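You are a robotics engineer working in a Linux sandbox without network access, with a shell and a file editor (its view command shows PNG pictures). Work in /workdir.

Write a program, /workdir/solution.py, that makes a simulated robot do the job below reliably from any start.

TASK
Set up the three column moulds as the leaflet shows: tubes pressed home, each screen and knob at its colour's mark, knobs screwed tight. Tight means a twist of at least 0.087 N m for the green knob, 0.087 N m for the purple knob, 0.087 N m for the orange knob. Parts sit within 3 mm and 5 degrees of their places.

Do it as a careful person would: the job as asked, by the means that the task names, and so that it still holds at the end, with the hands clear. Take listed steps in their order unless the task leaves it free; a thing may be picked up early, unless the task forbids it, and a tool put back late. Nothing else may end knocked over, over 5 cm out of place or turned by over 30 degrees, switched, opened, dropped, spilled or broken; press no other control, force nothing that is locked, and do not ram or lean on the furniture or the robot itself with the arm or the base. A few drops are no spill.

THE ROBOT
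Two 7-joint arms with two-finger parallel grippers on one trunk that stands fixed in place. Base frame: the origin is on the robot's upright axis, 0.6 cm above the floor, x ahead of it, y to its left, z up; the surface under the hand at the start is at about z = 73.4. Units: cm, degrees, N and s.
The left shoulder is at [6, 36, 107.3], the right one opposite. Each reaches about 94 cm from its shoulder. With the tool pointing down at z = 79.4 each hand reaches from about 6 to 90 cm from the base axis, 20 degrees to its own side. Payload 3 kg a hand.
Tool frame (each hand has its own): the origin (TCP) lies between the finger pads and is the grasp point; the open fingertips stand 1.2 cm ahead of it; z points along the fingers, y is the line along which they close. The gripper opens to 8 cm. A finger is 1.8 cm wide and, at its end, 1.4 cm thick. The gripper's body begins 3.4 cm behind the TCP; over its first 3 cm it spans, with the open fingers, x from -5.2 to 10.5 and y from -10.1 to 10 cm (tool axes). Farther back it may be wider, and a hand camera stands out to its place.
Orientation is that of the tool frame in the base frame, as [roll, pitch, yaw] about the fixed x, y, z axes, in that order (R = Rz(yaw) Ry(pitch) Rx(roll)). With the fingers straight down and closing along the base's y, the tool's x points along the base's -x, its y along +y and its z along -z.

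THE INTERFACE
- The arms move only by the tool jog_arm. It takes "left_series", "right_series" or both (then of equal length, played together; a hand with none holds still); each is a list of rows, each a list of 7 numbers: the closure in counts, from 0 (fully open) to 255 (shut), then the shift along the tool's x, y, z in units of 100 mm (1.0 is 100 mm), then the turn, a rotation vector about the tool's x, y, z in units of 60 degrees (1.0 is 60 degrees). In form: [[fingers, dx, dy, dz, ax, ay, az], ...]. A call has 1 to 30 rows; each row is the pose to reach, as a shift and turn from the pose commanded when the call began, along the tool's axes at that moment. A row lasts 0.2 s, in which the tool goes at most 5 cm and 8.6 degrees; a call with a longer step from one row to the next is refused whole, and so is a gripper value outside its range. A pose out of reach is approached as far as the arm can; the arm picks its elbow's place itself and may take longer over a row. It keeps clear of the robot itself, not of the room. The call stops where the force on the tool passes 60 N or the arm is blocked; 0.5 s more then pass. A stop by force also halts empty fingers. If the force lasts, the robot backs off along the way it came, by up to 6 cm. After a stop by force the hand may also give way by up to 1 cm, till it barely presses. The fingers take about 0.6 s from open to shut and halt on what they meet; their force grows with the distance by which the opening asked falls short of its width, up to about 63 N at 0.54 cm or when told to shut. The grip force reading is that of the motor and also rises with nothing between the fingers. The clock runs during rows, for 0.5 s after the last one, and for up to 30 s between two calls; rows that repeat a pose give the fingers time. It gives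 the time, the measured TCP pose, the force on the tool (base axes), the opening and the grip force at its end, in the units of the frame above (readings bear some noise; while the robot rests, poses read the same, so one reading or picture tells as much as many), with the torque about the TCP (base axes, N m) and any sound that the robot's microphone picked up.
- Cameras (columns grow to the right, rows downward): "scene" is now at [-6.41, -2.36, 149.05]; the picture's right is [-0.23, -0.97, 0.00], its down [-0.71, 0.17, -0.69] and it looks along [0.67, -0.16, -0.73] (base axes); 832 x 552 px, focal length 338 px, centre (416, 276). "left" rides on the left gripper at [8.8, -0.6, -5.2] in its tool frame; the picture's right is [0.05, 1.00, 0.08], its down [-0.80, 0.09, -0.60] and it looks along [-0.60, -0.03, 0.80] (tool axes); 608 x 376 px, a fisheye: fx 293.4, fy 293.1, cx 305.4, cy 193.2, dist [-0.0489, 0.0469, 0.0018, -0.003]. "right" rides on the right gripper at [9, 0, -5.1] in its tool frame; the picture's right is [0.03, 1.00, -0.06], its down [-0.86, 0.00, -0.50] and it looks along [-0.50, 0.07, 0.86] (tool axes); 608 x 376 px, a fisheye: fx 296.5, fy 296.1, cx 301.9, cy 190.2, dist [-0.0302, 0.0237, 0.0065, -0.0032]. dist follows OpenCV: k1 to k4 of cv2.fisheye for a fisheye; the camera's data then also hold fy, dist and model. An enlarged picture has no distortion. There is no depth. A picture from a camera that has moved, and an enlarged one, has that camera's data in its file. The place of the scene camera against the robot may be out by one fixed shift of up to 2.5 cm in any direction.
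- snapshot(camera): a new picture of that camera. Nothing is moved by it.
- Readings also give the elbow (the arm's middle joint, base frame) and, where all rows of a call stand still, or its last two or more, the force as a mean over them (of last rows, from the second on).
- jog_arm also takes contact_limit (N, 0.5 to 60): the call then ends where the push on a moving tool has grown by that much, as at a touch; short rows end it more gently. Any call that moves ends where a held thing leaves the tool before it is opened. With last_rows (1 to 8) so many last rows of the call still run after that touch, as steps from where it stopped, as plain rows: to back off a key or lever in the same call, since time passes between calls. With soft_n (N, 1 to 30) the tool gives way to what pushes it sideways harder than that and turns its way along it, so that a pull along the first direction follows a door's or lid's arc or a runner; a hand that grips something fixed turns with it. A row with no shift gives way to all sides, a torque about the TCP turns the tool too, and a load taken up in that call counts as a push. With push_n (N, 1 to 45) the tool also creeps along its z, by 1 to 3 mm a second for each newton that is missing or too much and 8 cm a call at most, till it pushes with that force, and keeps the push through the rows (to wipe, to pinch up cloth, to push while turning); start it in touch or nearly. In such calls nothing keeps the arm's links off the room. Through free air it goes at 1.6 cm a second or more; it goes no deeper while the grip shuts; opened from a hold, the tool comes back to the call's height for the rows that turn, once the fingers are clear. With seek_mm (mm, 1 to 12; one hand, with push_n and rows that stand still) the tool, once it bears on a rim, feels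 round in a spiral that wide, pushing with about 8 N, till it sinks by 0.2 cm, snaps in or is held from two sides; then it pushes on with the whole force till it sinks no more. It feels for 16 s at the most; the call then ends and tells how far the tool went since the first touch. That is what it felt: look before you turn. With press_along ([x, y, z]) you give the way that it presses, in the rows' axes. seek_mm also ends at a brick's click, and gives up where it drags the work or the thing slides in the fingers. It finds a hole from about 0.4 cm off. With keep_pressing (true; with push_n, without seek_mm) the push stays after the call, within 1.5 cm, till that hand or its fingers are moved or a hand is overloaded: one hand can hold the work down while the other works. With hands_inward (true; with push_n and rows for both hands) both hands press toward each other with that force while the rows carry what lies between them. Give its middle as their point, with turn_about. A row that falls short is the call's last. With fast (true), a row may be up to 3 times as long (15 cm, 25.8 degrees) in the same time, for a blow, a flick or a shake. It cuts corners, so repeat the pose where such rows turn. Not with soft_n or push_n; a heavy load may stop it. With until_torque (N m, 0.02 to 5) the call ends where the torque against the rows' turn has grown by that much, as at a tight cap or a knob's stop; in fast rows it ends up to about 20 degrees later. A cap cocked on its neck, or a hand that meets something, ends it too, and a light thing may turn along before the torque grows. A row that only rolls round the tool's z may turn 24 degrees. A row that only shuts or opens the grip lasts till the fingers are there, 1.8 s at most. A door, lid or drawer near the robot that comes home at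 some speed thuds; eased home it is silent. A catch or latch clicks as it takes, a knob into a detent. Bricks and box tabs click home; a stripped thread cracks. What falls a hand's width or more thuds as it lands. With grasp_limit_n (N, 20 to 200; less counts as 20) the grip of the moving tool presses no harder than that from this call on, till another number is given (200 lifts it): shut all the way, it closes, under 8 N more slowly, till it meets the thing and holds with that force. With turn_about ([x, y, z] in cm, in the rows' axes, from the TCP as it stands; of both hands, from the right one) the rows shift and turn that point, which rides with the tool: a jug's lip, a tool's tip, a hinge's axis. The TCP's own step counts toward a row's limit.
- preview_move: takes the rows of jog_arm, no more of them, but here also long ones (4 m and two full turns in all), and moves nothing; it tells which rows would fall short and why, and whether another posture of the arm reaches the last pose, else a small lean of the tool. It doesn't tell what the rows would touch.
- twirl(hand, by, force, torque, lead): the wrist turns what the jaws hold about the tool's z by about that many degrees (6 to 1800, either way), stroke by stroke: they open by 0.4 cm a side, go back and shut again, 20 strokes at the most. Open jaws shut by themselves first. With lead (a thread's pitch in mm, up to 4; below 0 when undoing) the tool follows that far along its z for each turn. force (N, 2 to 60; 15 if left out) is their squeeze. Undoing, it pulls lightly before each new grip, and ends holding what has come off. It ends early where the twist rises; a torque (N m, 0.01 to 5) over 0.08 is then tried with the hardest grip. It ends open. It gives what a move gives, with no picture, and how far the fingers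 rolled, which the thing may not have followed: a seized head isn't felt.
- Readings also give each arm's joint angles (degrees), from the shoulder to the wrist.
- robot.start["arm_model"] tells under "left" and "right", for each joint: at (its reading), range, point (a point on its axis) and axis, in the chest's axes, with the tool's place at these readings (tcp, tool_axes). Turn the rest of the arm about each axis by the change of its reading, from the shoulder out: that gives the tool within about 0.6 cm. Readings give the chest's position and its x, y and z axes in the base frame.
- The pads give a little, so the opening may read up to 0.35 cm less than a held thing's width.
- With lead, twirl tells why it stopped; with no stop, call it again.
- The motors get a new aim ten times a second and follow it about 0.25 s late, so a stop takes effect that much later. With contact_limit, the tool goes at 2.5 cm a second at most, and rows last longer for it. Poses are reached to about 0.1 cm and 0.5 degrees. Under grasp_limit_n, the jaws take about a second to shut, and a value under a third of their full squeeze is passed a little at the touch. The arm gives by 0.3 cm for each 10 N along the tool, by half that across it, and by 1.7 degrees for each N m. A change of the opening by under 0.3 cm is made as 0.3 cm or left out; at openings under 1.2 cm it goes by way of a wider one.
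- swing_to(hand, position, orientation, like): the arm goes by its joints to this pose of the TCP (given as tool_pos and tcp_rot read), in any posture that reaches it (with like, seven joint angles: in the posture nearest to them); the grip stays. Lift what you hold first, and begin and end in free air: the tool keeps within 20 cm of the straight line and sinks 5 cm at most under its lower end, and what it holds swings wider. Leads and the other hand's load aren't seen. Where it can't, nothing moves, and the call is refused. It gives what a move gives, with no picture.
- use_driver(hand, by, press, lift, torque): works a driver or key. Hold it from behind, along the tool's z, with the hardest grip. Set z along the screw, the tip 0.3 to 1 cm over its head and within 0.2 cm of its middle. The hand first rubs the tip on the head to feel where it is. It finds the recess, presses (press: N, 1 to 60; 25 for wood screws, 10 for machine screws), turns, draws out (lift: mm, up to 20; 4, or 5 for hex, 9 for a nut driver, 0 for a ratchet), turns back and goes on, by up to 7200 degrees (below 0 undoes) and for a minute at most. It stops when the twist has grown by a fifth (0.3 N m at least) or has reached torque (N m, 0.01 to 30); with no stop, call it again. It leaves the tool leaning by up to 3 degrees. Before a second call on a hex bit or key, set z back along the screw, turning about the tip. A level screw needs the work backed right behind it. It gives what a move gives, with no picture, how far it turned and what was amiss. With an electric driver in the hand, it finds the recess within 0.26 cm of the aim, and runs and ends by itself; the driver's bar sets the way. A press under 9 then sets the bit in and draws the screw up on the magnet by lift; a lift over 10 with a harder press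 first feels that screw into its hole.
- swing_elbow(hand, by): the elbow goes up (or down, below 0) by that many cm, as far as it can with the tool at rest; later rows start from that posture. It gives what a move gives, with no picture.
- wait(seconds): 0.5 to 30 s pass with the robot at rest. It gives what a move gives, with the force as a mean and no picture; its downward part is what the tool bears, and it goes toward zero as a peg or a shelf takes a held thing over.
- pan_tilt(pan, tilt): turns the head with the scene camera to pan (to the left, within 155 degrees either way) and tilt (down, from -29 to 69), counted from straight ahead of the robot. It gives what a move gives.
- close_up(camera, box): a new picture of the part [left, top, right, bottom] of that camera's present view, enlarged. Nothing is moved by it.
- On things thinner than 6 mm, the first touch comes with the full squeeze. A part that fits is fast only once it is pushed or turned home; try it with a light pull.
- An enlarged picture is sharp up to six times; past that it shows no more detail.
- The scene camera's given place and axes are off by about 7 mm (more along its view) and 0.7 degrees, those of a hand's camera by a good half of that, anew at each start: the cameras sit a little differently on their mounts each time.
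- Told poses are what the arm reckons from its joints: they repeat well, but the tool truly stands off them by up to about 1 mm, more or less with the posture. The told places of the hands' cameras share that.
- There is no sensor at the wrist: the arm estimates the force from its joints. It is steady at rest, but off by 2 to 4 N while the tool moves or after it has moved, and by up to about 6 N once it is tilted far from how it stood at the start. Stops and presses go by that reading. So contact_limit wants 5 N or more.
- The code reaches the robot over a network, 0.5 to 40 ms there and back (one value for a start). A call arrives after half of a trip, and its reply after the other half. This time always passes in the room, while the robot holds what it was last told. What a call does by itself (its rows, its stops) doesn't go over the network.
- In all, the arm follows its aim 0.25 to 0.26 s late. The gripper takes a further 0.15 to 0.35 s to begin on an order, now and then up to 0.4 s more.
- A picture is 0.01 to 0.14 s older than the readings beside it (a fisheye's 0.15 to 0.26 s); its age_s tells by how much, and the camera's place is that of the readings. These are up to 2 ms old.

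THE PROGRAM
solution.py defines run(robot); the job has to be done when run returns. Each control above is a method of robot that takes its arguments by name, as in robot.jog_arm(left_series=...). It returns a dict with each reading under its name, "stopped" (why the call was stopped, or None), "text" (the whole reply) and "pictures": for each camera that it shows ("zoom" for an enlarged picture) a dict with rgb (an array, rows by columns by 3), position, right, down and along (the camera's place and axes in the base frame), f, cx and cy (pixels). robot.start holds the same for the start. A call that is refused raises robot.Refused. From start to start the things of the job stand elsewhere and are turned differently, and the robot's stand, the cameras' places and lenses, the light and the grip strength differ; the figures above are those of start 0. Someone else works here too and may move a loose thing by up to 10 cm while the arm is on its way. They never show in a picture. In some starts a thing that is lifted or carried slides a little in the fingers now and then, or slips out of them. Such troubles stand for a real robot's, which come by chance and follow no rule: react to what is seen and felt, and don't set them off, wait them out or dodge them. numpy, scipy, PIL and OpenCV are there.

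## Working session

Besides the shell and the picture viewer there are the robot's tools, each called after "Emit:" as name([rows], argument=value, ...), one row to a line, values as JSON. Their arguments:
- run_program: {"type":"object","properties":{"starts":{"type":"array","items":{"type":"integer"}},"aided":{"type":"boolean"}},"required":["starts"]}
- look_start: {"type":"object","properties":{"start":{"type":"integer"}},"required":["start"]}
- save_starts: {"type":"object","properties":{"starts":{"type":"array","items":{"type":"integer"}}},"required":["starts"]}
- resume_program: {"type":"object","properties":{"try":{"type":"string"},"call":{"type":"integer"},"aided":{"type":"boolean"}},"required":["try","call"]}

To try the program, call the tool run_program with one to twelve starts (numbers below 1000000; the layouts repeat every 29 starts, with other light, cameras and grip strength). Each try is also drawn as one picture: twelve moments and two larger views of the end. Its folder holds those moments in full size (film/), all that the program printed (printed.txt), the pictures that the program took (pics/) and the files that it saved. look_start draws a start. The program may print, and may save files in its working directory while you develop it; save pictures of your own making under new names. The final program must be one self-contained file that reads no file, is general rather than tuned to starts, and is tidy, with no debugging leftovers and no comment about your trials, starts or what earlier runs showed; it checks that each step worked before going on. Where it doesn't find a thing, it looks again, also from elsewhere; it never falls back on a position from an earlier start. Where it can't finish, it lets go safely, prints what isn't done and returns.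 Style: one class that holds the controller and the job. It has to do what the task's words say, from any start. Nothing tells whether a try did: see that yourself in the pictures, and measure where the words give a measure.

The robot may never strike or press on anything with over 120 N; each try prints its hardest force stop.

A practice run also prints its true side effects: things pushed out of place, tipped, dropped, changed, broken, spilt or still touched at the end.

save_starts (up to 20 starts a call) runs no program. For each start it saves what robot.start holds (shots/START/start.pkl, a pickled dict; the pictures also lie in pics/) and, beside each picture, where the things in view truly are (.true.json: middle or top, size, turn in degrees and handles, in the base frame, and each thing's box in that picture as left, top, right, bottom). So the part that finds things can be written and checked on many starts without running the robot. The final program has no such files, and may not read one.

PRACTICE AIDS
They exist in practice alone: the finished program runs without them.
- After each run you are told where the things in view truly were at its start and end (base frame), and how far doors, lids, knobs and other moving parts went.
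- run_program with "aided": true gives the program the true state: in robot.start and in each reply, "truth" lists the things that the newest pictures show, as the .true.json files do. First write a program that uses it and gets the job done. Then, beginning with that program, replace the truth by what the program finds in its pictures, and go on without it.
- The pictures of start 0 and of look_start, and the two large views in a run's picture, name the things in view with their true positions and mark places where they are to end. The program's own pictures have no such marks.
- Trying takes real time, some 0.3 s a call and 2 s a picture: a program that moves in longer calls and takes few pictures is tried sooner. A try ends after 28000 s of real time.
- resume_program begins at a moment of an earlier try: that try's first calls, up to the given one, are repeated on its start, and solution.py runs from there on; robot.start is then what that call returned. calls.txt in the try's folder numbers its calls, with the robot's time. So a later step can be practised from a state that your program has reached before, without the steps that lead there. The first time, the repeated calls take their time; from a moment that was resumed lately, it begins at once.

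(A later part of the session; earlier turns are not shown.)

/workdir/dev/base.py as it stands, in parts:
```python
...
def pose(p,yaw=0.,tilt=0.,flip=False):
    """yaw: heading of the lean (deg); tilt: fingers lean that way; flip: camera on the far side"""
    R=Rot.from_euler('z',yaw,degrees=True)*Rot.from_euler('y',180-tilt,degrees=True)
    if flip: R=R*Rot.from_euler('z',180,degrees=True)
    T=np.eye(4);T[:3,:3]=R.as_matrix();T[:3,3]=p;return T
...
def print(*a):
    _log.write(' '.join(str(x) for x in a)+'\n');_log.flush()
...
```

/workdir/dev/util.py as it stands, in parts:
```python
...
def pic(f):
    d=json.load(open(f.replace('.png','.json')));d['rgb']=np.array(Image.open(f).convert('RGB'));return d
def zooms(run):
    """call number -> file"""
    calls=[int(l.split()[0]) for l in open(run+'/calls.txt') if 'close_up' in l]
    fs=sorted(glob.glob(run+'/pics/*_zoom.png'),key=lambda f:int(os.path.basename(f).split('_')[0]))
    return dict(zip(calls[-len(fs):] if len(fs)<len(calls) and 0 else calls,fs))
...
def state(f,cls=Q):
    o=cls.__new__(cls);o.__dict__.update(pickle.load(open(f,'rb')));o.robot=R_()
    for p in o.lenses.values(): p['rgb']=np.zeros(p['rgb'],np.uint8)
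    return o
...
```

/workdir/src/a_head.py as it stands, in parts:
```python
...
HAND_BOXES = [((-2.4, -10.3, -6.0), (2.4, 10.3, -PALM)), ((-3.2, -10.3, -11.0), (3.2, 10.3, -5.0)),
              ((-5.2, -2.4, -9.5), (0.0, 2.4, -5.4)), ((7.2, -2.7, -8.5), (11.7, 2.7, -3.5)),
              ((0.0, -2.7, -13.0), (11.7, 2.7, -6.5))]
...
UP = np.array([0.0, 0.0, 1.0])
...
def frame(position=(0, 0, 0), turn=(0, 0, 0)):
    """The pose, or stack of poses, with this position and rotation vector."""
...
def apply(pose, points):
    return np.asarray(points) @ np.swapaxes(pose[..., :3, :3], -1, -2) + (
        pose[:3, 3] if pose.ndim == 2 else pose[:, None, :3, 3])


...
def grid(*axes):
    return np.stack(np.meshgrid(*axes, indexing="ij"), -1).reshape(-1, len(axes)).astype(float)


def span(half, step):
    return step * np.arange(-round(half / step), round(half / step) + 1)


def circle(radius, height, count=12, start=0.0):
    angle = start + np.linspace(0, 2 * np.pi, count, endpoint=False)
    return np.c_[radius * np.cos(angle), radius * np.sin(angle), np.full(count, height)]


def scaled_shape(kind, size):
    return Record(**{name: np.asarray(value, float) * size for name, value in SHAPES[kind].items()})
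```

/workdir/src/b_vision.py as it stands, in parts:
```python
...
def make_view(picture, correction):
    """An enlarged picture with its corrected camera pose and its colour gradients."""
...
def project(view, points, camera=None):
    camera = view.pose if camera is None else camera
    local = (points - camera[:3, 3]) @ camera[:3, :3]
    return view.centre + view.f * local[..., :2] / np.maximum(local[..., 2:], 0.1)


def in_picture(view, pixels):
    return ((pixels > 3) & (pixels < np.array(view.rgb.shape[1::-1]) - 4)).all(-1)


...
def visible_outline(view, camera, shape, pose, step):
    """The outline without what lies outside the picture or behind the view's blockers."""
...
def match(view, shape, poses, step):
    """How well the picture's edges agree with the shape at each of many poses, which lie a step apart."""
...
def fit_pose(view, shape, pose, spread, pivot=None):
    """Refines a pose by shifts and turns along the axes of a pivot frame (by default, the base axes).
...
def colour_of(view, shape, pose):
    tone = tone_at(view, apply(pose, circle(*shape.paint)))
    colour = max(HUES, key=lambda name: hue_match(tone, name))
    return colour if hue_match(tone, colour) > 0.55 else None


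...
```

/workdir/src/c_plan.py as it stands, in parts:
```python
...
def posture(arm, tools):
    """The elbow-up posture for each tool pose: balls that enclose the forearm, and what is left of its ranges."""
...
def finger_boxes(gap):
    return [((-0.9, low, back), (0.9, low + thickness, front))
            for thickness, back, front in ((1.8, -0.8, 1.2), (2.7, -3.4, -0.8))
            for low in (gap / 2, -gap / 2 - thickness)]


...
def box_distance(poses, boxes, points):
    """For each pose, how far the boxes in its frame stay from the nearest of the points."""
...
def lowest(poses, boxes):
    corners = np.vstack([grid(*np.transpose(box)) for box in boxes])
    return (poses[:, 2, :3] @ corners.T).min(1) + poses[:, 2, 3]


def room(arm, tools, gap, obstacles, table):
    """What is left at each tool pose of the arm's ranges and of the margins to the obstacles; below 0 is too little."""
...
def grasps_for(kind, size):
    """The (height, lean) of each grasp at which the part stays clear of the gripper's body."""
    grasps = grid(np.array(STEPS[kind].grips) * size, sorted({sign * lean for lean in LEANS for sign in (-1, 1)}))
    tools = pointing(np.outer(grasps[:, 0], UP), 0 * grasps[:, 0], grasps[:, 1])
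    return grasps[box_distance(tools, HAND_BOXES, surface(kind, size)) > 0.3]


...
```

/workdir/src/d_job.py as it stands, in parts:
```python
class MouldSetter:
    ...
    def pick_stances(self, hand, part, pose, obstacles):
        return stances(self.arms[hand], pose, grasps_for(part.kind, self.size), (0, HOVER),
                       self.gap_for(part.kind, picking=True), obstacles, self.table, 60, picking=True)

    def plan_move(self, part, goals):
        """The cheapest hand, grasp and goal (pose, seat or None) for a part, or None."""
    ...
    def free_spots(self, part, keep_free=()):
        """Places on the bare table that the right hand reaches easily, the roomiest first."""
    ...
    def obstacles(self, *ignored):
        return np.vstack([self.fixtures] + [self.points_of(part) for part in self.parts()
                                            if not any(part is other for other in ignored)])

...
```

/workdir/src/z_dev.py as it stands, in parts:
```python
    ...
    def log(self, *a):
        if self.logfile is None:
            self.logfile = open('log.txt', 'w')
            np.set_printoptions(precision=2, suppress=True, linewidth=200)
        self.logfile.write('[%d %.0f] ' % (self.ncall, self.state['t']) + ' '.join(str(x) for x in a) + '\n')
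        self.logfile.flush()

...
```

```bash
cd /workdir && grep -h "gripped\|lowered\|out of reach" runs/022_start10/log.txt | sed 's/  */ /g; s/F \[.*gap//' | sed -n 1,22p | cut -c1-200; python3 - <<'E'
import pickle,glob
d=pickle.load(open(glob.glob('/workdir/shots/*/start.pkl')[0],'rb'))
for h in ('right','left'): print(h,d['arm_model'][h]['range'],d['arm_model'][h]['axis'][:2])
E
grep -h "out of reach" runs/01[57]_start*/log.txt runs/022*/log.txt | sed 's/.*as far as the arm can: //; s/rows\? [0-9, -]*//g; s/[0-9]*\.[0-9]*/N/g' | sort | uniq -c | cut -c1-200
```

```text
[62 99] gripped 5.92 [94.08, -38.11, 75.87]  5.81 q [-1, 84, -1, 43, 1, 13, -181]
[69 111] lowered -0.10 [65.57, -12.93, 75.83]  5.81 q [77, 66, -51, 106, 13, 29, -92]
[81 135] gripped 5.92 [63.46, -38.05, 76.74]  5.81 q [48, 52, -50, 115, 61, 44, -61]
[88 145] lowered -0.05 [81.46, -16.16, 78.4]  5.81 q [37, 75, -45, 54, 48, 66, -31]
[101 166] gripped 5.92 [72.6, -41.12, 76.81]  5.74 q [36, 61, -48, 94, 56, 51, -45]
[108 176] lowered -0.08 [81.63, -26.3, 78.45]  5.74 q [34, 72, -45, 63, 49, 62, -34]
[137 225] gripped 5.92 [66.67, 6.42, 76.75]  5.76 q [54, 58, -24, 83, 42, 37, -48]
[144 234] lowered -0.09 [81.13, -5.99, 78.39]  5.76 q [37, 70, -28, 58, 40, 48, -33]
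[157 255] gripped 5.09 [60.32, 18.87, 84.46]  5.09 q [61, 60, -26, 63, 26, 62, -33]
[164 267] lowered 0.14 [81.44, -16.07, 86.71]  5.09 q [33, 63, -33, 58, 32, 67, -27]
[181 291] gripped 5.09 [71.29, 12.83, 84.58]  5.09 q [49, 69, -27, 47, 29, 62, -25]
[188 303] lowered 0.14 [81.77, -26.23, 86.83]  5.09 q [31, 56, -35, 74, 36, 55, -40]
[208 337] gripped 5.09 [90.77, 16.24, 84.5]  5.08 q [-7, 80, 48, 43, -54, 46, 7]
[235 379] gripped 5.09 [89.41, 13.29, 84.48]  5.08 q [-8, 79, 50, 48, -57, 45, 9]
[242 389] lowered 0.18 [81.11, -6.08, 86.76]  5.08 q [3, 78, 55, 50, -57, 48, 0]
[264 422] gripped 0.61 [60.71, -48.54, 89.28]  0.56 q [111, -31, -123, 123, -37, 46, 10]
[273 441] lowered -0.27 [81.79, -26.28, 91.44]  0.56 q [160, -62, -129, 62, -46, 75, 3]
[284 458] gripped 0.61 [70.46, -54.71, 89.23]  0.58 q [118, -46, -128, 102, -44, 49, 10]
[293 478] lowered 0.04 [81.42, -16.2, 91.39]  0.58 q [157, -78, -102, 64, -74, 78, 2]
[305 495] gripped 0.61 [79.21, -45.52, 89.25]  0.56 q [122, -76, -103, 86, -78, 67, 18]
[331 533] gripped 0.61 [78.98, -44.24, 89.25]  0.56 q [122, -77, -101, 86, -80, 69, 19]
[333 538] > right hand out of reach, approached as far as the arm can: row 18 (row 18: joint 1 at its end (1 is at the shoulder); short by 2.2 cm and 0.0 degrees)
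right [[-164.0, 164.0], [-99.0, 99.0], [-164.0, 164.0], [6.0, 174.0], [-164.0, 164.0], [-33.0, 179.0], [-209.0, 119.0]] [[0.0, 0.0, 1.0], [-0.2958, 0.9552, 0.0]]
left [[-164.0, 164.0], [-99.0, 99.0], [-164.0, 164.0], [6.0, 174.0], [-164.0, 164.0], [-33.0, 179.0], [-209.0, 119.0]] [[0.0, 0.0, -1.0], [0.2903, 0.9569, 0.0]]
     18 (: joint 1 at its end (1 is at the shoulder); short by N cm and N degrees)
      1 (: joint 4 at its end (1 is at the shoulder); short by N cm and N degrees)
      1 (: the arm is stretched; short by N cm and N degrees)
```

```bash
cd /workdir && python3 - <<'E'
import glob,re
for f in sorted(glob.glob('runs/017_start*/log.txt')+glob.glob('runs/022_start*/log.txt')):
    out=[];h=''
    for l in open(f):
        if 'MOVE' in l: h='L' if ' left ' in l else ''
        if 'gripped' in l or 'lowered' in l:
            q=eval(l[l.index(' q [')+3:]);out.append(h+str(q[2])+('*' if q[6]<-140 else ''))
    print(f[5:-8],' '.join(out[:44]))
E
```

```text
017_start1 9 3 -6 6 8 -4 12 3 13 -5 L10 L12 -19 -10 -14 -5 -6 27 1 8 2 10 8 12 L11 L9 11 12 4 3 6 6 2 10
017_start11 8* -17 -2 -7 -18 -8 -15 -1 1 -1 5 0 L20 L4 6 3 -8 0 -9 7 -3 11 4 7 7 6 12 8 0 4 4 10 -3 4
017_start12 13 9 14 7 5 10 2 9 1 6 2 -4 15 3 8 20 L5 L12 13 20 12 21 20 23 20 19 6 8 6 4
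017_start15 L8* L-19 14 10 13 6 1 5 14 9 L-36 L-34 13 5 L-128 L-123 18 10 -2 7 -1 12 7 18 13 13 10 18 6 18 17 19 0 10 6 3
017_start16 0 3 10 2 6 4 8 2 8 6 L7 L11 2 10 2 13 4 16 8 12 13 11 L6 L10 12 14 1 -2 7 11
017_start18 8 2 1 5 15 7 12 -5 9 2 10 7 L12 L21 16 11 -1 10 4 14 1 1 5 11 4 12 11 12 L14 L17 13 14 10 11 5 7 8 10
017_start3 10 0 6 9 30* 1 8 9 L11 L18 18 13 L6 L15 22 14 4 13 7 17 4 17 8 16 9 15 16 15 11 12 7 10 -2 4
017_start4 13 8 14 5 L5 L23 -5 9 16 7 L19 L23 0 8 5 8 L15 L18 5 10 4 11 16 17 14 11 8 5 4 12
017_start5 13 8 2 6 L10 L22 L13 L22 L21 L25 2* -27 -7 -18 -18 -20 -25 -22 -24 -8 -23 -19 -31 -17 -31 -22 1 8
017_start6 10 11 27 11 L11 L9 8 11 15 5 L2 L7 L-2 L49 11 6 -3 6 3 11 2 12 8 10 4 10 14 14 8 9 2 8 4 11
017_start7 12 9 -3 7 16 4 6 2 -7 5 -12 0 L24 L16 12 10 12 10 12 0 -17 -14* -40 -46 -35 -39 -38 -27 -33 -36 -38 -28 -41 5 14
017_start9 31 28 22 26 13 29 35 29 L19 L30 L24 L33 32 29 19 29 22 32 25 38 26 34 29 34 L22 L13 31 39 33 38 8 8 11 4
022_start0 11 18 24 15 L142 L137 20 21 24 18 13* 8* -18 -17 -15 -18 -11 -22 L44 L48 -11 -17 -35 -21 -32 -22 -30 -17 -16 -18 -22 -19 -13 -22 -17 -23 -20 -25 -16
022_start10 -1* -51 -50 -45 -48 -45 -24 -28 -26 -33 -27 -35 L48 L50 L55 -123 -129 -128 -102 -103 -101 -98 -98 -99 -100 -101 -98 -98 -99 -98 -97 -98 -97 -96 -97 -99 -97 -114 -108 -114 -116 -95 -107 -101
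022_start13 13 15 5 7* -22 -16 -16 -6 -15 -13 -14 -10 -12 -2 -15 L27 L26 -11 -11 -20 -27 -16 -9 6 -14 -7 -6 -6 -6 -6 -5 -5 -5 -2 -4 -4 -4 -4 -3 -3 -3 -3 -3 -3
022_start2 9 7 1 4 13 4 3 8 2 -9 7 0 15 12 8
022_start3 8 8 2 9 7 29* -2 9 13 11 L42 L48 15 6 L52 L57 15 8 1 10 1 4 12 4 14 3 10 0 10 1 12
022_start5 13 6 -9 -7 L38 -2 -4 -10 -3 -2 -8 4 1 -6 L56 L65 -22 -16 -23 -9 -9 -4 -9 -8 -8 -7 -7 -7 -6 -6 -6 -5 -5 -5 -5 -4 -4 -4 -3 -3 -3 -2 -2 -2
022_start7 12 7 -2 9 16 5 6 2 -7 -5 24 4 16 9 17 L54 L43 27 26 32* 36 31 25 30 30 33 25 30 16 29 19 29 25
022_start8 -4* -33 -30 -27 -24 -22 -14 -20 -16 -24 -12 -16 L39 -7 -5 -22 -9 -14 -3 -5 15 9 9 9 9 8 8 8 8 8 8 7 7 7 7 6 7 6 6 6 6 6 6 5
```

```bash
cd /workdir && grep "SURVEY" runs/022_start2/log.txt | sed -n '2p;11p' | sed 's/  */ /g' | cut -c1-420; cd dev && cat > t1.py <<'E'
from util import *
o=state('../runs/022_start2/state_0149.pkl')
p=[x for x in o.loose if x.kind=='cup'][0];print(p.pose[:3,3])
W=o.fixtures[168:];print('walls near',W[np.argsort(np.linalg.norm(W-p.pose[:3,3],axis=1))[:2]])
for h in o.arms:
    for name,ob in (('all',o.obstacles(p)),('fixed',o.obstacles(*o.loose)),('plate',o.fixtures[:168])):
        s=o.pick_stances(h,p,p.pose,ob);print(h,name,s.room.max().round(2))
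m=o.plan_move(p,[(frame(s),None) for s in o.free_spots(p)]);print(m and m.cost, o.free_spots(p))
E
python3 t1.py; cd ..; python3 - <<'E'
import sys;sys.path.insert(0,'/workdir/dev')
from util import zooms
for r,a,b in (('022_start0',557,601),('022_start2',310,351),('022_start2',102,120)): print([c for c in zooms('/workdir/runs/'+r) if a<c<b])
E
```

```text
[119 175] SURVEY missing set() tube [72.5 10.1] 0.76; tube [62.4 13.6] 0.74; tube [83.5 12. ] 0.62; green screen [ 60.4 -58.3] 0.84; guide [60.6 5.1] 0.91; guide [ 58.7 -49. ] 0.90; guide [ 80.6 -45.5] 0.89; green knob [ 56.8 -27.6] 0.87; purple screen [ 90.3 -43.5] 0.86; purple knob [ 56.8 -21.2] 0.87; cup [88.1 -0.3] 0.65; orange screen [ 71.9 -51.4] 0.82; orange knob [ 65.8 -29.7] 0.86
[388 588] SURVEY missing set() green knob [102.6 -23.3] 0.62; purple screen [ 85.2 -39.3] 0.65 FALLEN [ 0.7 -0.71 -0.11]; guide [ 58.7 -49. ] 0.89; guide [ 80.6 -45.5] 0.89; purple knob [ 56.8 -21.2] 0.88; cup [88.1 -0.3] 0.66; tube [83.4 12. ] 0.74; orange screen [ 71.9 -51.4] 0.82; orange knob [ 65.8 -29.7] 0.86
[88.07 -0.29 73.14]
walls near [[92.5  -0.38 73.15]
 [92.45  1.34 73.15]]
right all -0.39
right fixed -0.39
right plate -0.39
left all -5.57
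left fixed -5.57
left plate -5.57
None [array([ 64.92, -14.6 ,  73.15]), array([59.85, -6.7 , 73.15]), array([ 65.53, -40.12,  73.15]), array([ 66.11, -22.77,  73.15]), array([ 72.15, -67.66,  73.15]), array([ 74.1 , -60.29,  73.15])]
[564, 565, 566, 567, 568, 569, 570, 571, 572, 573, 576, 579, 582, 586, 590, 593, 596, 600]
[317, 318, 319, 320, 321, 322, 323, 324, 325, 326, 327, 328, 329, 330, 333, 336, 339, 343, 347, 350]
[110, 111, 112, 113, 114, 115, 116, 117, 118, 119]
```

```bash
cd /workdir/dev && cat > t2.py <<'E'
from util import *
ims=[]
for run,st,calls,p in (('022_start0','state_0558.pkl',range(566,601),(68.2,-6.8,74.7)),('022_start2','state_0312.pkl',range(323,351),(56.6,-27.0,74.3))):
    run='../runs/'+run;o=state(sorted(glob.glob(run+'/state_*'))[-1]);Z=zooms(run);n=0
    for c in calls:
        if c in Z:
            P=pic(Z[c]);cam='scene' if P['position'][0]<10 else 'right';v=make_view(P,o.corrections[cam]);u=project(v,np.array([p]))
            if in_picture(v,u)[0] and n<3:
                r=int(3*v.f/np.linalg.norm(v.pose[:3,3]-p));n+=1;print(run,c,cam,r)
                ims.append(cv2.resize(cv2.getRectSubPix(np.uint8(v.rgb),(2*r,2*r),tuple(u[0])),(260,260),interpolation=cv2.INTER_CUBIC))
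Image.fromarray(np.hstack(ims)).save('/tmp/m.png')
E
python3 t2.py
```

```text
../runs/022_start0 567 scene 39
../runs/022_start0 568 scene 37
../runs/022_start0 572 scene 51
../runs/022_start2 324 scene 41
../runs/022_start2 325 scene 38
../runs/022_start2 336 right 27
```

View /tmp/m.png

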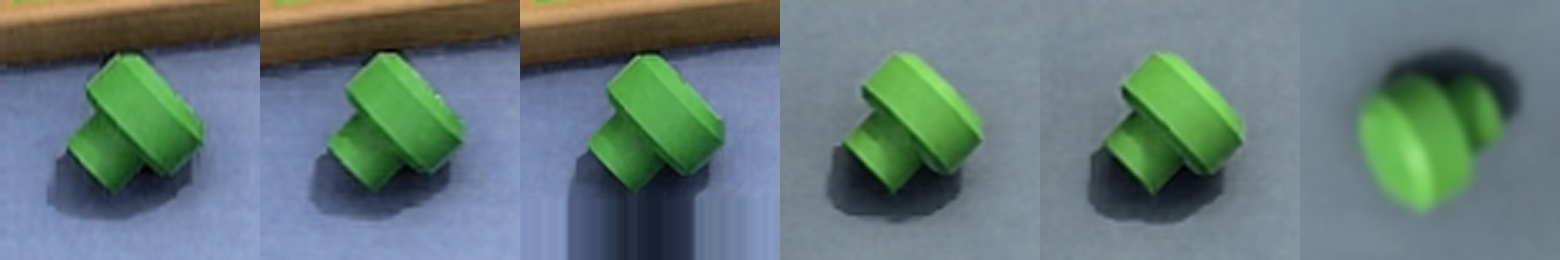

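```bash
cd /workdir/dev && cat > t3.py <<'E'
from util import *
for run,c,p in (('022_start0',567,(68.2,-6.8,74.7)),('022_start2',324,(56.6,-27.0,74.3)),('022_start2',336,(56.6,-27.0,74.3))):
    run='../runs/'+run;o=state(sorted(glob.glob(run+'/state_*'))[-1]);P=pic(zooms(run)[c]);cam='scene' if P['position'][0]<10 else 'right';v=make_view(P,o.corrections[cam])
    sh=scaled_shape('knob',o.size)
    for pitch in (0,12,24,30):
        best=None
        rests=[frame(turn=h*UP)@frame(turn=(0,90-pitch,0))@frame(-1.25*o.size*UP) for h in range(0,360,15)]
        pl=frame(np.array(p)+grid(span(.4,.1),span(.4,.1),[0]))
        sc=np.array([match(v,sh,pl@r,0.15) for r in rests]);i,j=np.unravel_index(sc.argmax(),sc.shape)
        f=fit_pose(v,sh,pl[j]@rests[i],(.3,.3,.03,0,0,5));g=fit_pose(v,sh,f.pose,(.3,.3,.03,8,8,5))
        print(c,pitch,'%.2f %.2f free %.2f pitch %.1f'%(sc.max(),f.support,g.support,np.degrees(np.arcsin(g.pose[2,2]))),colour_of(v,sh,f.pose),'mid %.2f'%(p[2]-o.table))
E
python3 t3.py
```

```text
567 0 0.49 0.40 free 0.42 pitch 5.4 green mid 1.22
567 12 0.45 0.36 free 0.41 pitch 6.0 green mid 1.22
567 24 0.49 0.61 free 0.64 pitch 27.9 green mid 1.22
567 30 0.49 0.47 free 0.43 pitch 31.4 green mid 1.22
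324 0 0.41 0.33 free 0.30 pitch -4.0 green mid 1.15
324 12 0.51 0.51 free 0.71 pitch 25.6 green mid 1.15
324 24 0.60 0.72 free 0.71 pitch 26.0 green mid 1.15
324 30 0.56 0.73 free 0.74 pitch 30.0 green mid 1.15
336 0 0.43 0.28 free 0.33 pitch 9.7 green mid 1.15
336 12 0.42 0.26 free 0.27 pitch 11.5 green mid 1.15
336 24 0.51 0.59 free 0.63 pitch 28.7 green mid 1.15
336 30 0.53 0.65 free 0.65 pitch 29.0 green mid 1.15
```

```bash
cd /workdir/dev && cat > t1.py <<'E'
from util import *
o=state('../runs/022_start2/state_0149.pkl')
p=[x for x in o.loose if x.kind=='cup'][0]
arm=o.arms['right'];g=grasps_for('cup',o.size);s=o.pick_stances('right',p,p.pose,o.fixtures[:168])
for i in range(len(g)):
    j=s.room[i].argmax()
    if s.room[i,j]>-6.5:
        T=s.tools[i,j][None];P=posture(arm,T)
        print(g[i],j,'room %.2f slack %.2f stretch %.2f roll %.0f'%(s.room[i,j],P.slack[0],P.stretch[0],P.roll[0]),'low',lowest(T,HAND_BOXES)-o.table,'hand',box_distance(T,HAND_BOXES,o.fixtures),'fing',box_distance(T,finger_boxes(8),o.fixtures))
print(apply(np.linalg.inv(o.plate),p.pose[:3,3]))
E
python3 t1.py; cat > t4.py <<'E'
from util import *
S_=[]
for run,c,p in (('022_start0',567,(68.2,-6.8,74.7)),('022_start0',568,(68.2,-6.8,74.7)),('022_start2',324,(56.6,-27.0,74.3)),('022_start2',336,(56.6,-27.0,74.3))):
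    run='../runs/'+run;o=state(sorted(glob.glob(run+'/state_*'))[-1]);P=pic(zooms(run)[c]);cam='scene' if P['position'][0]<10 else 'right';v=make_view(P,o.corrections[cam])
    sh=scaled_shape('knob',o.size)
    rests=[frame(turn=h*UP)@frame(turn=(0,63,0))@frame(-1.25*o.size*UP) for h in range(0,360,15)]
    pl=frame(np.array(p)+grid(span(.4,.1),span(.4,.1),[0]))
    sc=np.array([match(v,sh,pl@r,0.15) for r in rests]);i,j=np.unravel_index(sc.argmax(),sc.shape)
    f=fit_pose(v,sh,pl[j]@rests[i],(.3,.3,.03,0,0,5));u=project(v,np.array([p]))[0];r=int(2.4*v.f/np.linalg.norm(v.pose[:3,3]-p));k=380/(2*r)
    im=cv2.resize(cv2.getRectSubPix(np.uint8(v.rgb),(2*r,2*r),tuple(u)),(380,380),interpolation=cv2.INTER_CUBIC)
    for q in project(v,apply(f.pose,visible_outline(v,v.pose,sh,f.pose,.15)[0])): cv2.circle(im,tuple(np.int32((q-u)*k+190).tolist()),2,(255,0,0),-1)
    S_.append(im);print(f.support)
Image.fromarray(np.hstack(S_)).save('/tmp/m.png')
E
python3 t4.py
```

```text
[  2.62 -56.  ] 21 room -0.44 slack -0.44 stretch 0.06 roll -79 low [1.32] hand [0.66] fing [1.18]
[  2.62 -45.  ] 24 room -0.39 slack -0.39 stretch 0.11 roll -135 low [2.75] hand [0.91] fing [1.72]
[  2.62 -40.  ] 24 room -5.61 slack -0.61 stretch -0.11 roll -135 low [3.41] hand [1.24] fing [1.53]
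[  2.62 -35.  ] 24 room -6.05 slack -1.05 stretch -0.55 roll -135 low [3.98] hand [0.39] fing [1.63]
[  1.82 -56.  ] 25 room -5.91 slack -0.91 stretch -0.41 roll -158 low [0.51] hand [-0.19] fing [1.52]
[  1.82 -45.  ] 24 room -5.66 slack -0.66 stretch -0.16 roll -135 low [1.95] hand [0.89] fing [1.72]
[  1.82 -40.  ] 24 room -5.86 slack -0.86 stretch -0.36 roll -135 low [2.6] hand [0.72] fing [1.91]
[  1.82 -35.  ] 24 room -6.28 slack -1.28 stretch -0.78 roll -135 low [3.17] hand [0.43] fing [2.01]
[ 7.07 21.97 -0.01]
0.4708171206225681
0.6270627062706271
0.7010309278350515
0.594306049822064
```

View /tmp/m.png

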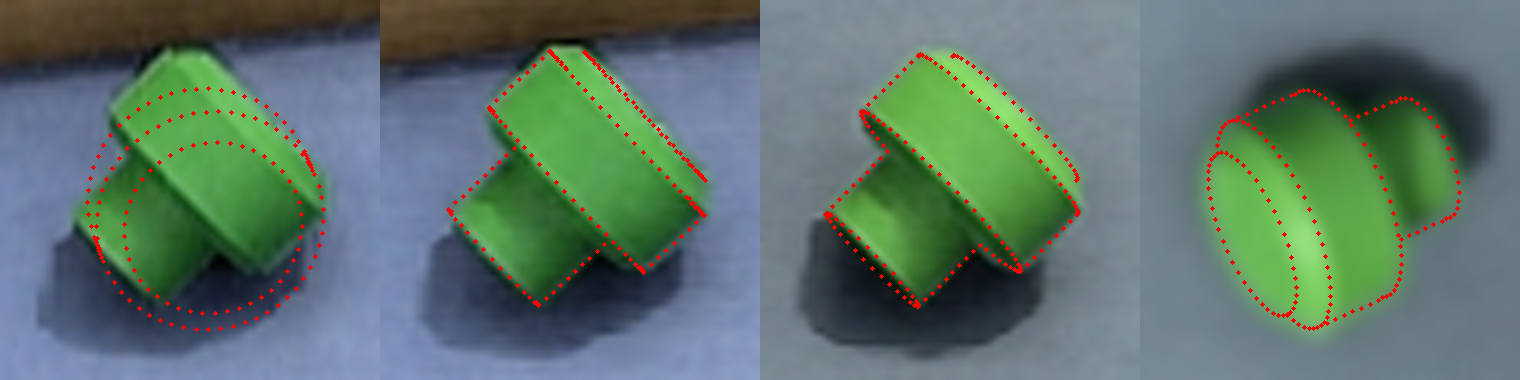

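```bash
cd /workdir && cat build.py && wc -l src/*.py && cat src/a_head.py
```

```text
import sys
dev='final' not in sys.argv
s=''.join(open(f'/workdir/src/{n}.py').read() for n in ('a_head','b_vision','c_plan','d_job'))
if dev: s=s.replace('#DEVMETHODS\n',open('/workdir/src/z_dev.py').read())
else: s=''.join(l for l in s.splitlines(True) if not l.rstrip().endswith(('#dev','#DEVMETHODS')))
open('/workdir/solution.py','w').write(s);compile(s,'solution.py','exec');print(len(s.splitlines()),'lines')
import dis,builtins,re,types
g={};code=compile(s,'solution.py','exec');exec(code,g)
def walk(c):
    for i in dis.get_instructions(c):
        if i.opname=='LOAD_GLOBAL' and i.argval not in g and not hasattr(builtins,i.argval): print('UNDEFINED',i.argval,c.co_name)
    for k in c.co_consts:
        if isinstance(k,types.CodeType): walk(k)
walk(code)
init=s[s.index('def __init__'):s.index('def run(self')]
for a in sorted(set(re.findall(r'self\.(\w+)',s))):
    if not hasattr(g['MouldSetter'],a) and 'self.'+a not in init: print('NO ATTR',a)
for n in re.findall(r'def (\w+)',s)+re.findall(r'^([A-Z_]+) =',s,re.M):
    if len(re.findall(r'\b'+n+r'\b',s))<2 and n!='__init__': print('UNUSED',n)
if not dev:
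    for k,l in enumerate(s.splitlines()):
        if len(l)>120: print('LONG',k+1,len(l))
  138 src/a_head.py
  367 src/b_vision.py
  210 src/c_plan.py
  722 src/d_job.py
   46 src/z_dev.py
 1483 total
"""Sets up the three column moulds: cups, tubes, screens, guides and knobs, in the leaflet's order.

Lengths are in cm, angles in degrees, forces in N, twists in N m. A pose is a 4 x 4 matrix. Every part is
round: its own frame has the origin in the middle of its underside and z along its axis.
"""
import itertools
from collections import Counter
from types import SimpleNamespace as Record

import cv2
import numpy as np
from scipy.optimize import least_squares
from scipy.spatial import cKDTree
from scipy.spatial.transform import Rotation

# The kit at its nominal size; the actual size is measured on the base plate.
# rims: circular edges (radius, z); walls: cylinders seen in outline (radius, z from, z to);
# solids: what blocks the view (inner radius, outer radius, z from, z to); paint: where its colour shows.
SHAPES = {
    "ring": dict(radius=3.6, height=2.5, paint=(3.4, 2.5), walls=[],
                 rims=[(3.6, 2.5), (3.16, 2.5), (3.6, 1.6), (2.96, 1.6)],
                 solids=[(2.96, 3.6, 1.6, 2.3), (3.16, 3.6, 2.2, 2.5)]),
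    "cup": dict(radius=2.91, height=2.6, paint=(1.6, 1.3), walls=[(2.91, 0.15, 2.6)],
                rims=[(2.91, 2.6), (2.54, 2.42), (2.91, 0.13)],
                solids=[(2.54, 2.91, 0.13, 2.42), (2.73, 2.91, 2.3, 2.6), (-1, 2.91, 0.13, 0.5)]),
    "tube": dict(radius=2.5, height=11.5, paint=(1.5, 6.0), walls=[(2.5, 0.2, 11.3)],
                 rims=[(2.48, 11.45), (2.3, 11.5), (2.49, 0.05)], solids=[(2.3, 2.48, 0.05, 11.45)]),
    "screen": dict(radius=2.14, height=16.5, paint=(0.25, 1.2), walls=[(0.3, 2.5, 16.3), (0.55, 0.6, 1.9)],
                   rims=[(2.14, 0.5), (1.89, 0.5), (2.14, 0.0), (0.3, 15.3), (0.205, 16.5)],
                   solids=[(1.89, 2.14, 0, 0.5), (-1, 0.55, 0, 2.0), (-1, 0.3, 0, 16.4)]),
    "guide": dict(radius=2.91, height=2.0, paint=(2.55, 1.25), walls=[(2.91, 0, 1.3), (0.9, 1.3, 2.0)],
                  rims=[(2.91, 1.3), (2.15, 1.3), (2.91, 0.0), (0.9, 2.0), (0.36, 2.0)],
                  solids=[(2.15, 2.91, 0.9, 1.3), (2.56, 2.91, 0, 1.0), (0.36, 0.9, 0.9, 2.0)]),
    "knob": dict(radius=1.37, height=2.5, paint=(0.6, 1.8), walls=[(1.37, 1.2, 2.2), (0.8, 0, 1.2)],
                 rims=[(1.37, 2.2), (1.07, 2.5), (1.37, 1.2), (0.8, 0.0)],
                 solids=[(-1, 1.37, 1.2, 2.2), (-1, 1.07, 2.1, 2.5), (-1, 0.8, 0, 1.3)]),
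}
# seat: height of the fitted part over the table; entry: how much higher it first meets the column;
# play: how far off the column's axis it may look when it is home; width: where the fingers take it;
# grips: heights on its axis for the grasp point, the best first.
STEPS = {
    "cup": Record(seat=1.6, entry=0.9, play=0.3, width=5.82, grips=(2.6, 1.8, 0.8)),
    "tube": Record(seat=2.1, entry=2.1, play=0.4, width=5.0, grips=(10.2,)),
    "screen": Record(seat=2.05, entry=11.55, play=0.5, width=0.6, grips=(14.9, 7.0)),
    "guide": Record(seat=12.7, entry=5.9, play=0.45, width=5.82, grips=(1.7, 0.3)),
    "knob": Record(seat=18.25, entry=0.4, play=1.2, width=2.7, grips=(2.0, 0.8)),
}
COLOURED = ("screen", "knob")
HUES = {"green": (-0.13, 0.77, -0.63), "purple": (0.16, -0.77, 0.62), "orange": (0.62, 0.15, -0.77)}
PLATE = Record(front=-6.5, back=4.8, side=15.4, top=1.6, label=-5.2, spacing=10.0)
THREAD = Record(pitch=0.1, travel=0.66, tight=0.087)
TABLE_HEIGHT = 73.9
WORK_AREA = Record(x=(43.0, 105.0), y=(-70.0, 38.0))

# How far the palm lies behind the grasp point; the gripper's body and camera as boxes (two corners) in the tool frame.
PALM = 3.35
HAND_BOXES = [((-2.4, -10.3, -6.0), (2.4, 10.3, -PALM)), ((-3.2, -10.3, -11.0), (3.2, 10.3, -5.0)),
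              ((-5.2, -2.4, -9.5), (0.0, 2.4, -5.4)), ((7.2, -2.7, -8.5), (11.7, 2.7, -3.5)),
              ((0.0, -2.7, -13.0), (11.7, 2.7, -6.5))]
FULL_GAP = 8.0
HOVER = 5.5
ARM_RADIUS = 5.5
ARM_GIVE = 0.06
LEANS = (0, 6, 12, 18, 25, 30, 35, 40, 45, 56, 125, 135)
AZIMUTH_STEP = 7.5
# How much of its margins the hand may give up to get at an awkward part.
SQUEEZE = 0.35
PARKING = {"left": ((38, 62, 112), 35), "right": ((28, -72, 112), -55)}
# Where each hand looks at the plate from to calibrate its camera: place against the plate, azimuth, lean.
VIEWPOINTS = {
    "right": [((-9, -12, 23), 0, 0), ((-10, -8, 23), 100, 0), ((-20, 0, 25), 10, 24),
              ((-9, 10, 23), 0, 0), ((-10, 4, 23), -65, 0), ((-16, 0, 24), 0, -22)],
    "left": [((-16, 6, 22), 45, 0), ((-8, 6, 24), 0, 24), ((-8, 6, 24), -45, 24),
             ((-12, 14, 22), -135, 0), ((-8, 18, 22), -165, 0)],
}
UP = np.array([0.0, 0.0, 1.0])


class Setback(Exception):
    """A step did not work; the message says which."""


def frame(position=(0, 0, 0), turn=(0, 0, 0)):
    """The pose, or stack of poses, with this position and rotation vector."""
    position, turn = np.broadcast_arrays(np.asarray(position, float), np.radians(turn))
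    pose = np.tile(np.eye(4), position.shape[:-1] + (1, 1))
    pose[..., :3, :3] = Rotation.from_rotvec(turn.reshape(-1, 3).copy()).as_matrix().reshape(turn.shape + (3,))
    pose[..., :3, 3] = position
    return pose


def apply(pose, points):
    return np.asarray(points) @ np.swapaxes(pose[..., :3, :3], -1, -2) + (
        pose[:3, 3] if pose.ndim == 2 else pose[:, None, :3, 3])


def raised(pose, height):
    return frame(np.multiply.outer(height, UP)) @ pose


def unit(vectors):
    return vectors / (np.linalg.norm(vectors, axis=-1, keepdims=True) + 1e-12)


def angle_between(a, b):
    return np.degrees(np.arccos(np.clip((unit(a) * unit(b)).sum(-1), -1, 1)))


def turn_onto(a, b):
    """The shortest rotation vector that takes direction a to direction b."""
    return unit(np.cross(a, b)) * angle_between(a, b)


def wrapped(angle):
    return (angle + 180) % 360 - 180


def turn_of(pose):
    return np.degrees(Rotation.from_matrix(pose[..., :3, :3]).as_rotvec())


def grid(*axes):
    return np.stack(np.meshgrid(*axes, indexing="ij"), -1).reshape(-1, len(axes)).astype(float)


def span(half, step):
    return step * np.arange(-round(half / step), round(half / step) + 1)


def circle(radius, height, count=12, start=0.0):
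    angle = start + np.linspace(0, 2 * np.pi, count, endpoint=False)
    return np.c_[radius * np.cos(angle), radius * np.sin(angle), np.full(count, height)]


def scaled_shape(kind, size):
    return Record(**{name: np.asarray(value, float) * size for name, value in SHAPES[kind].items()})
```

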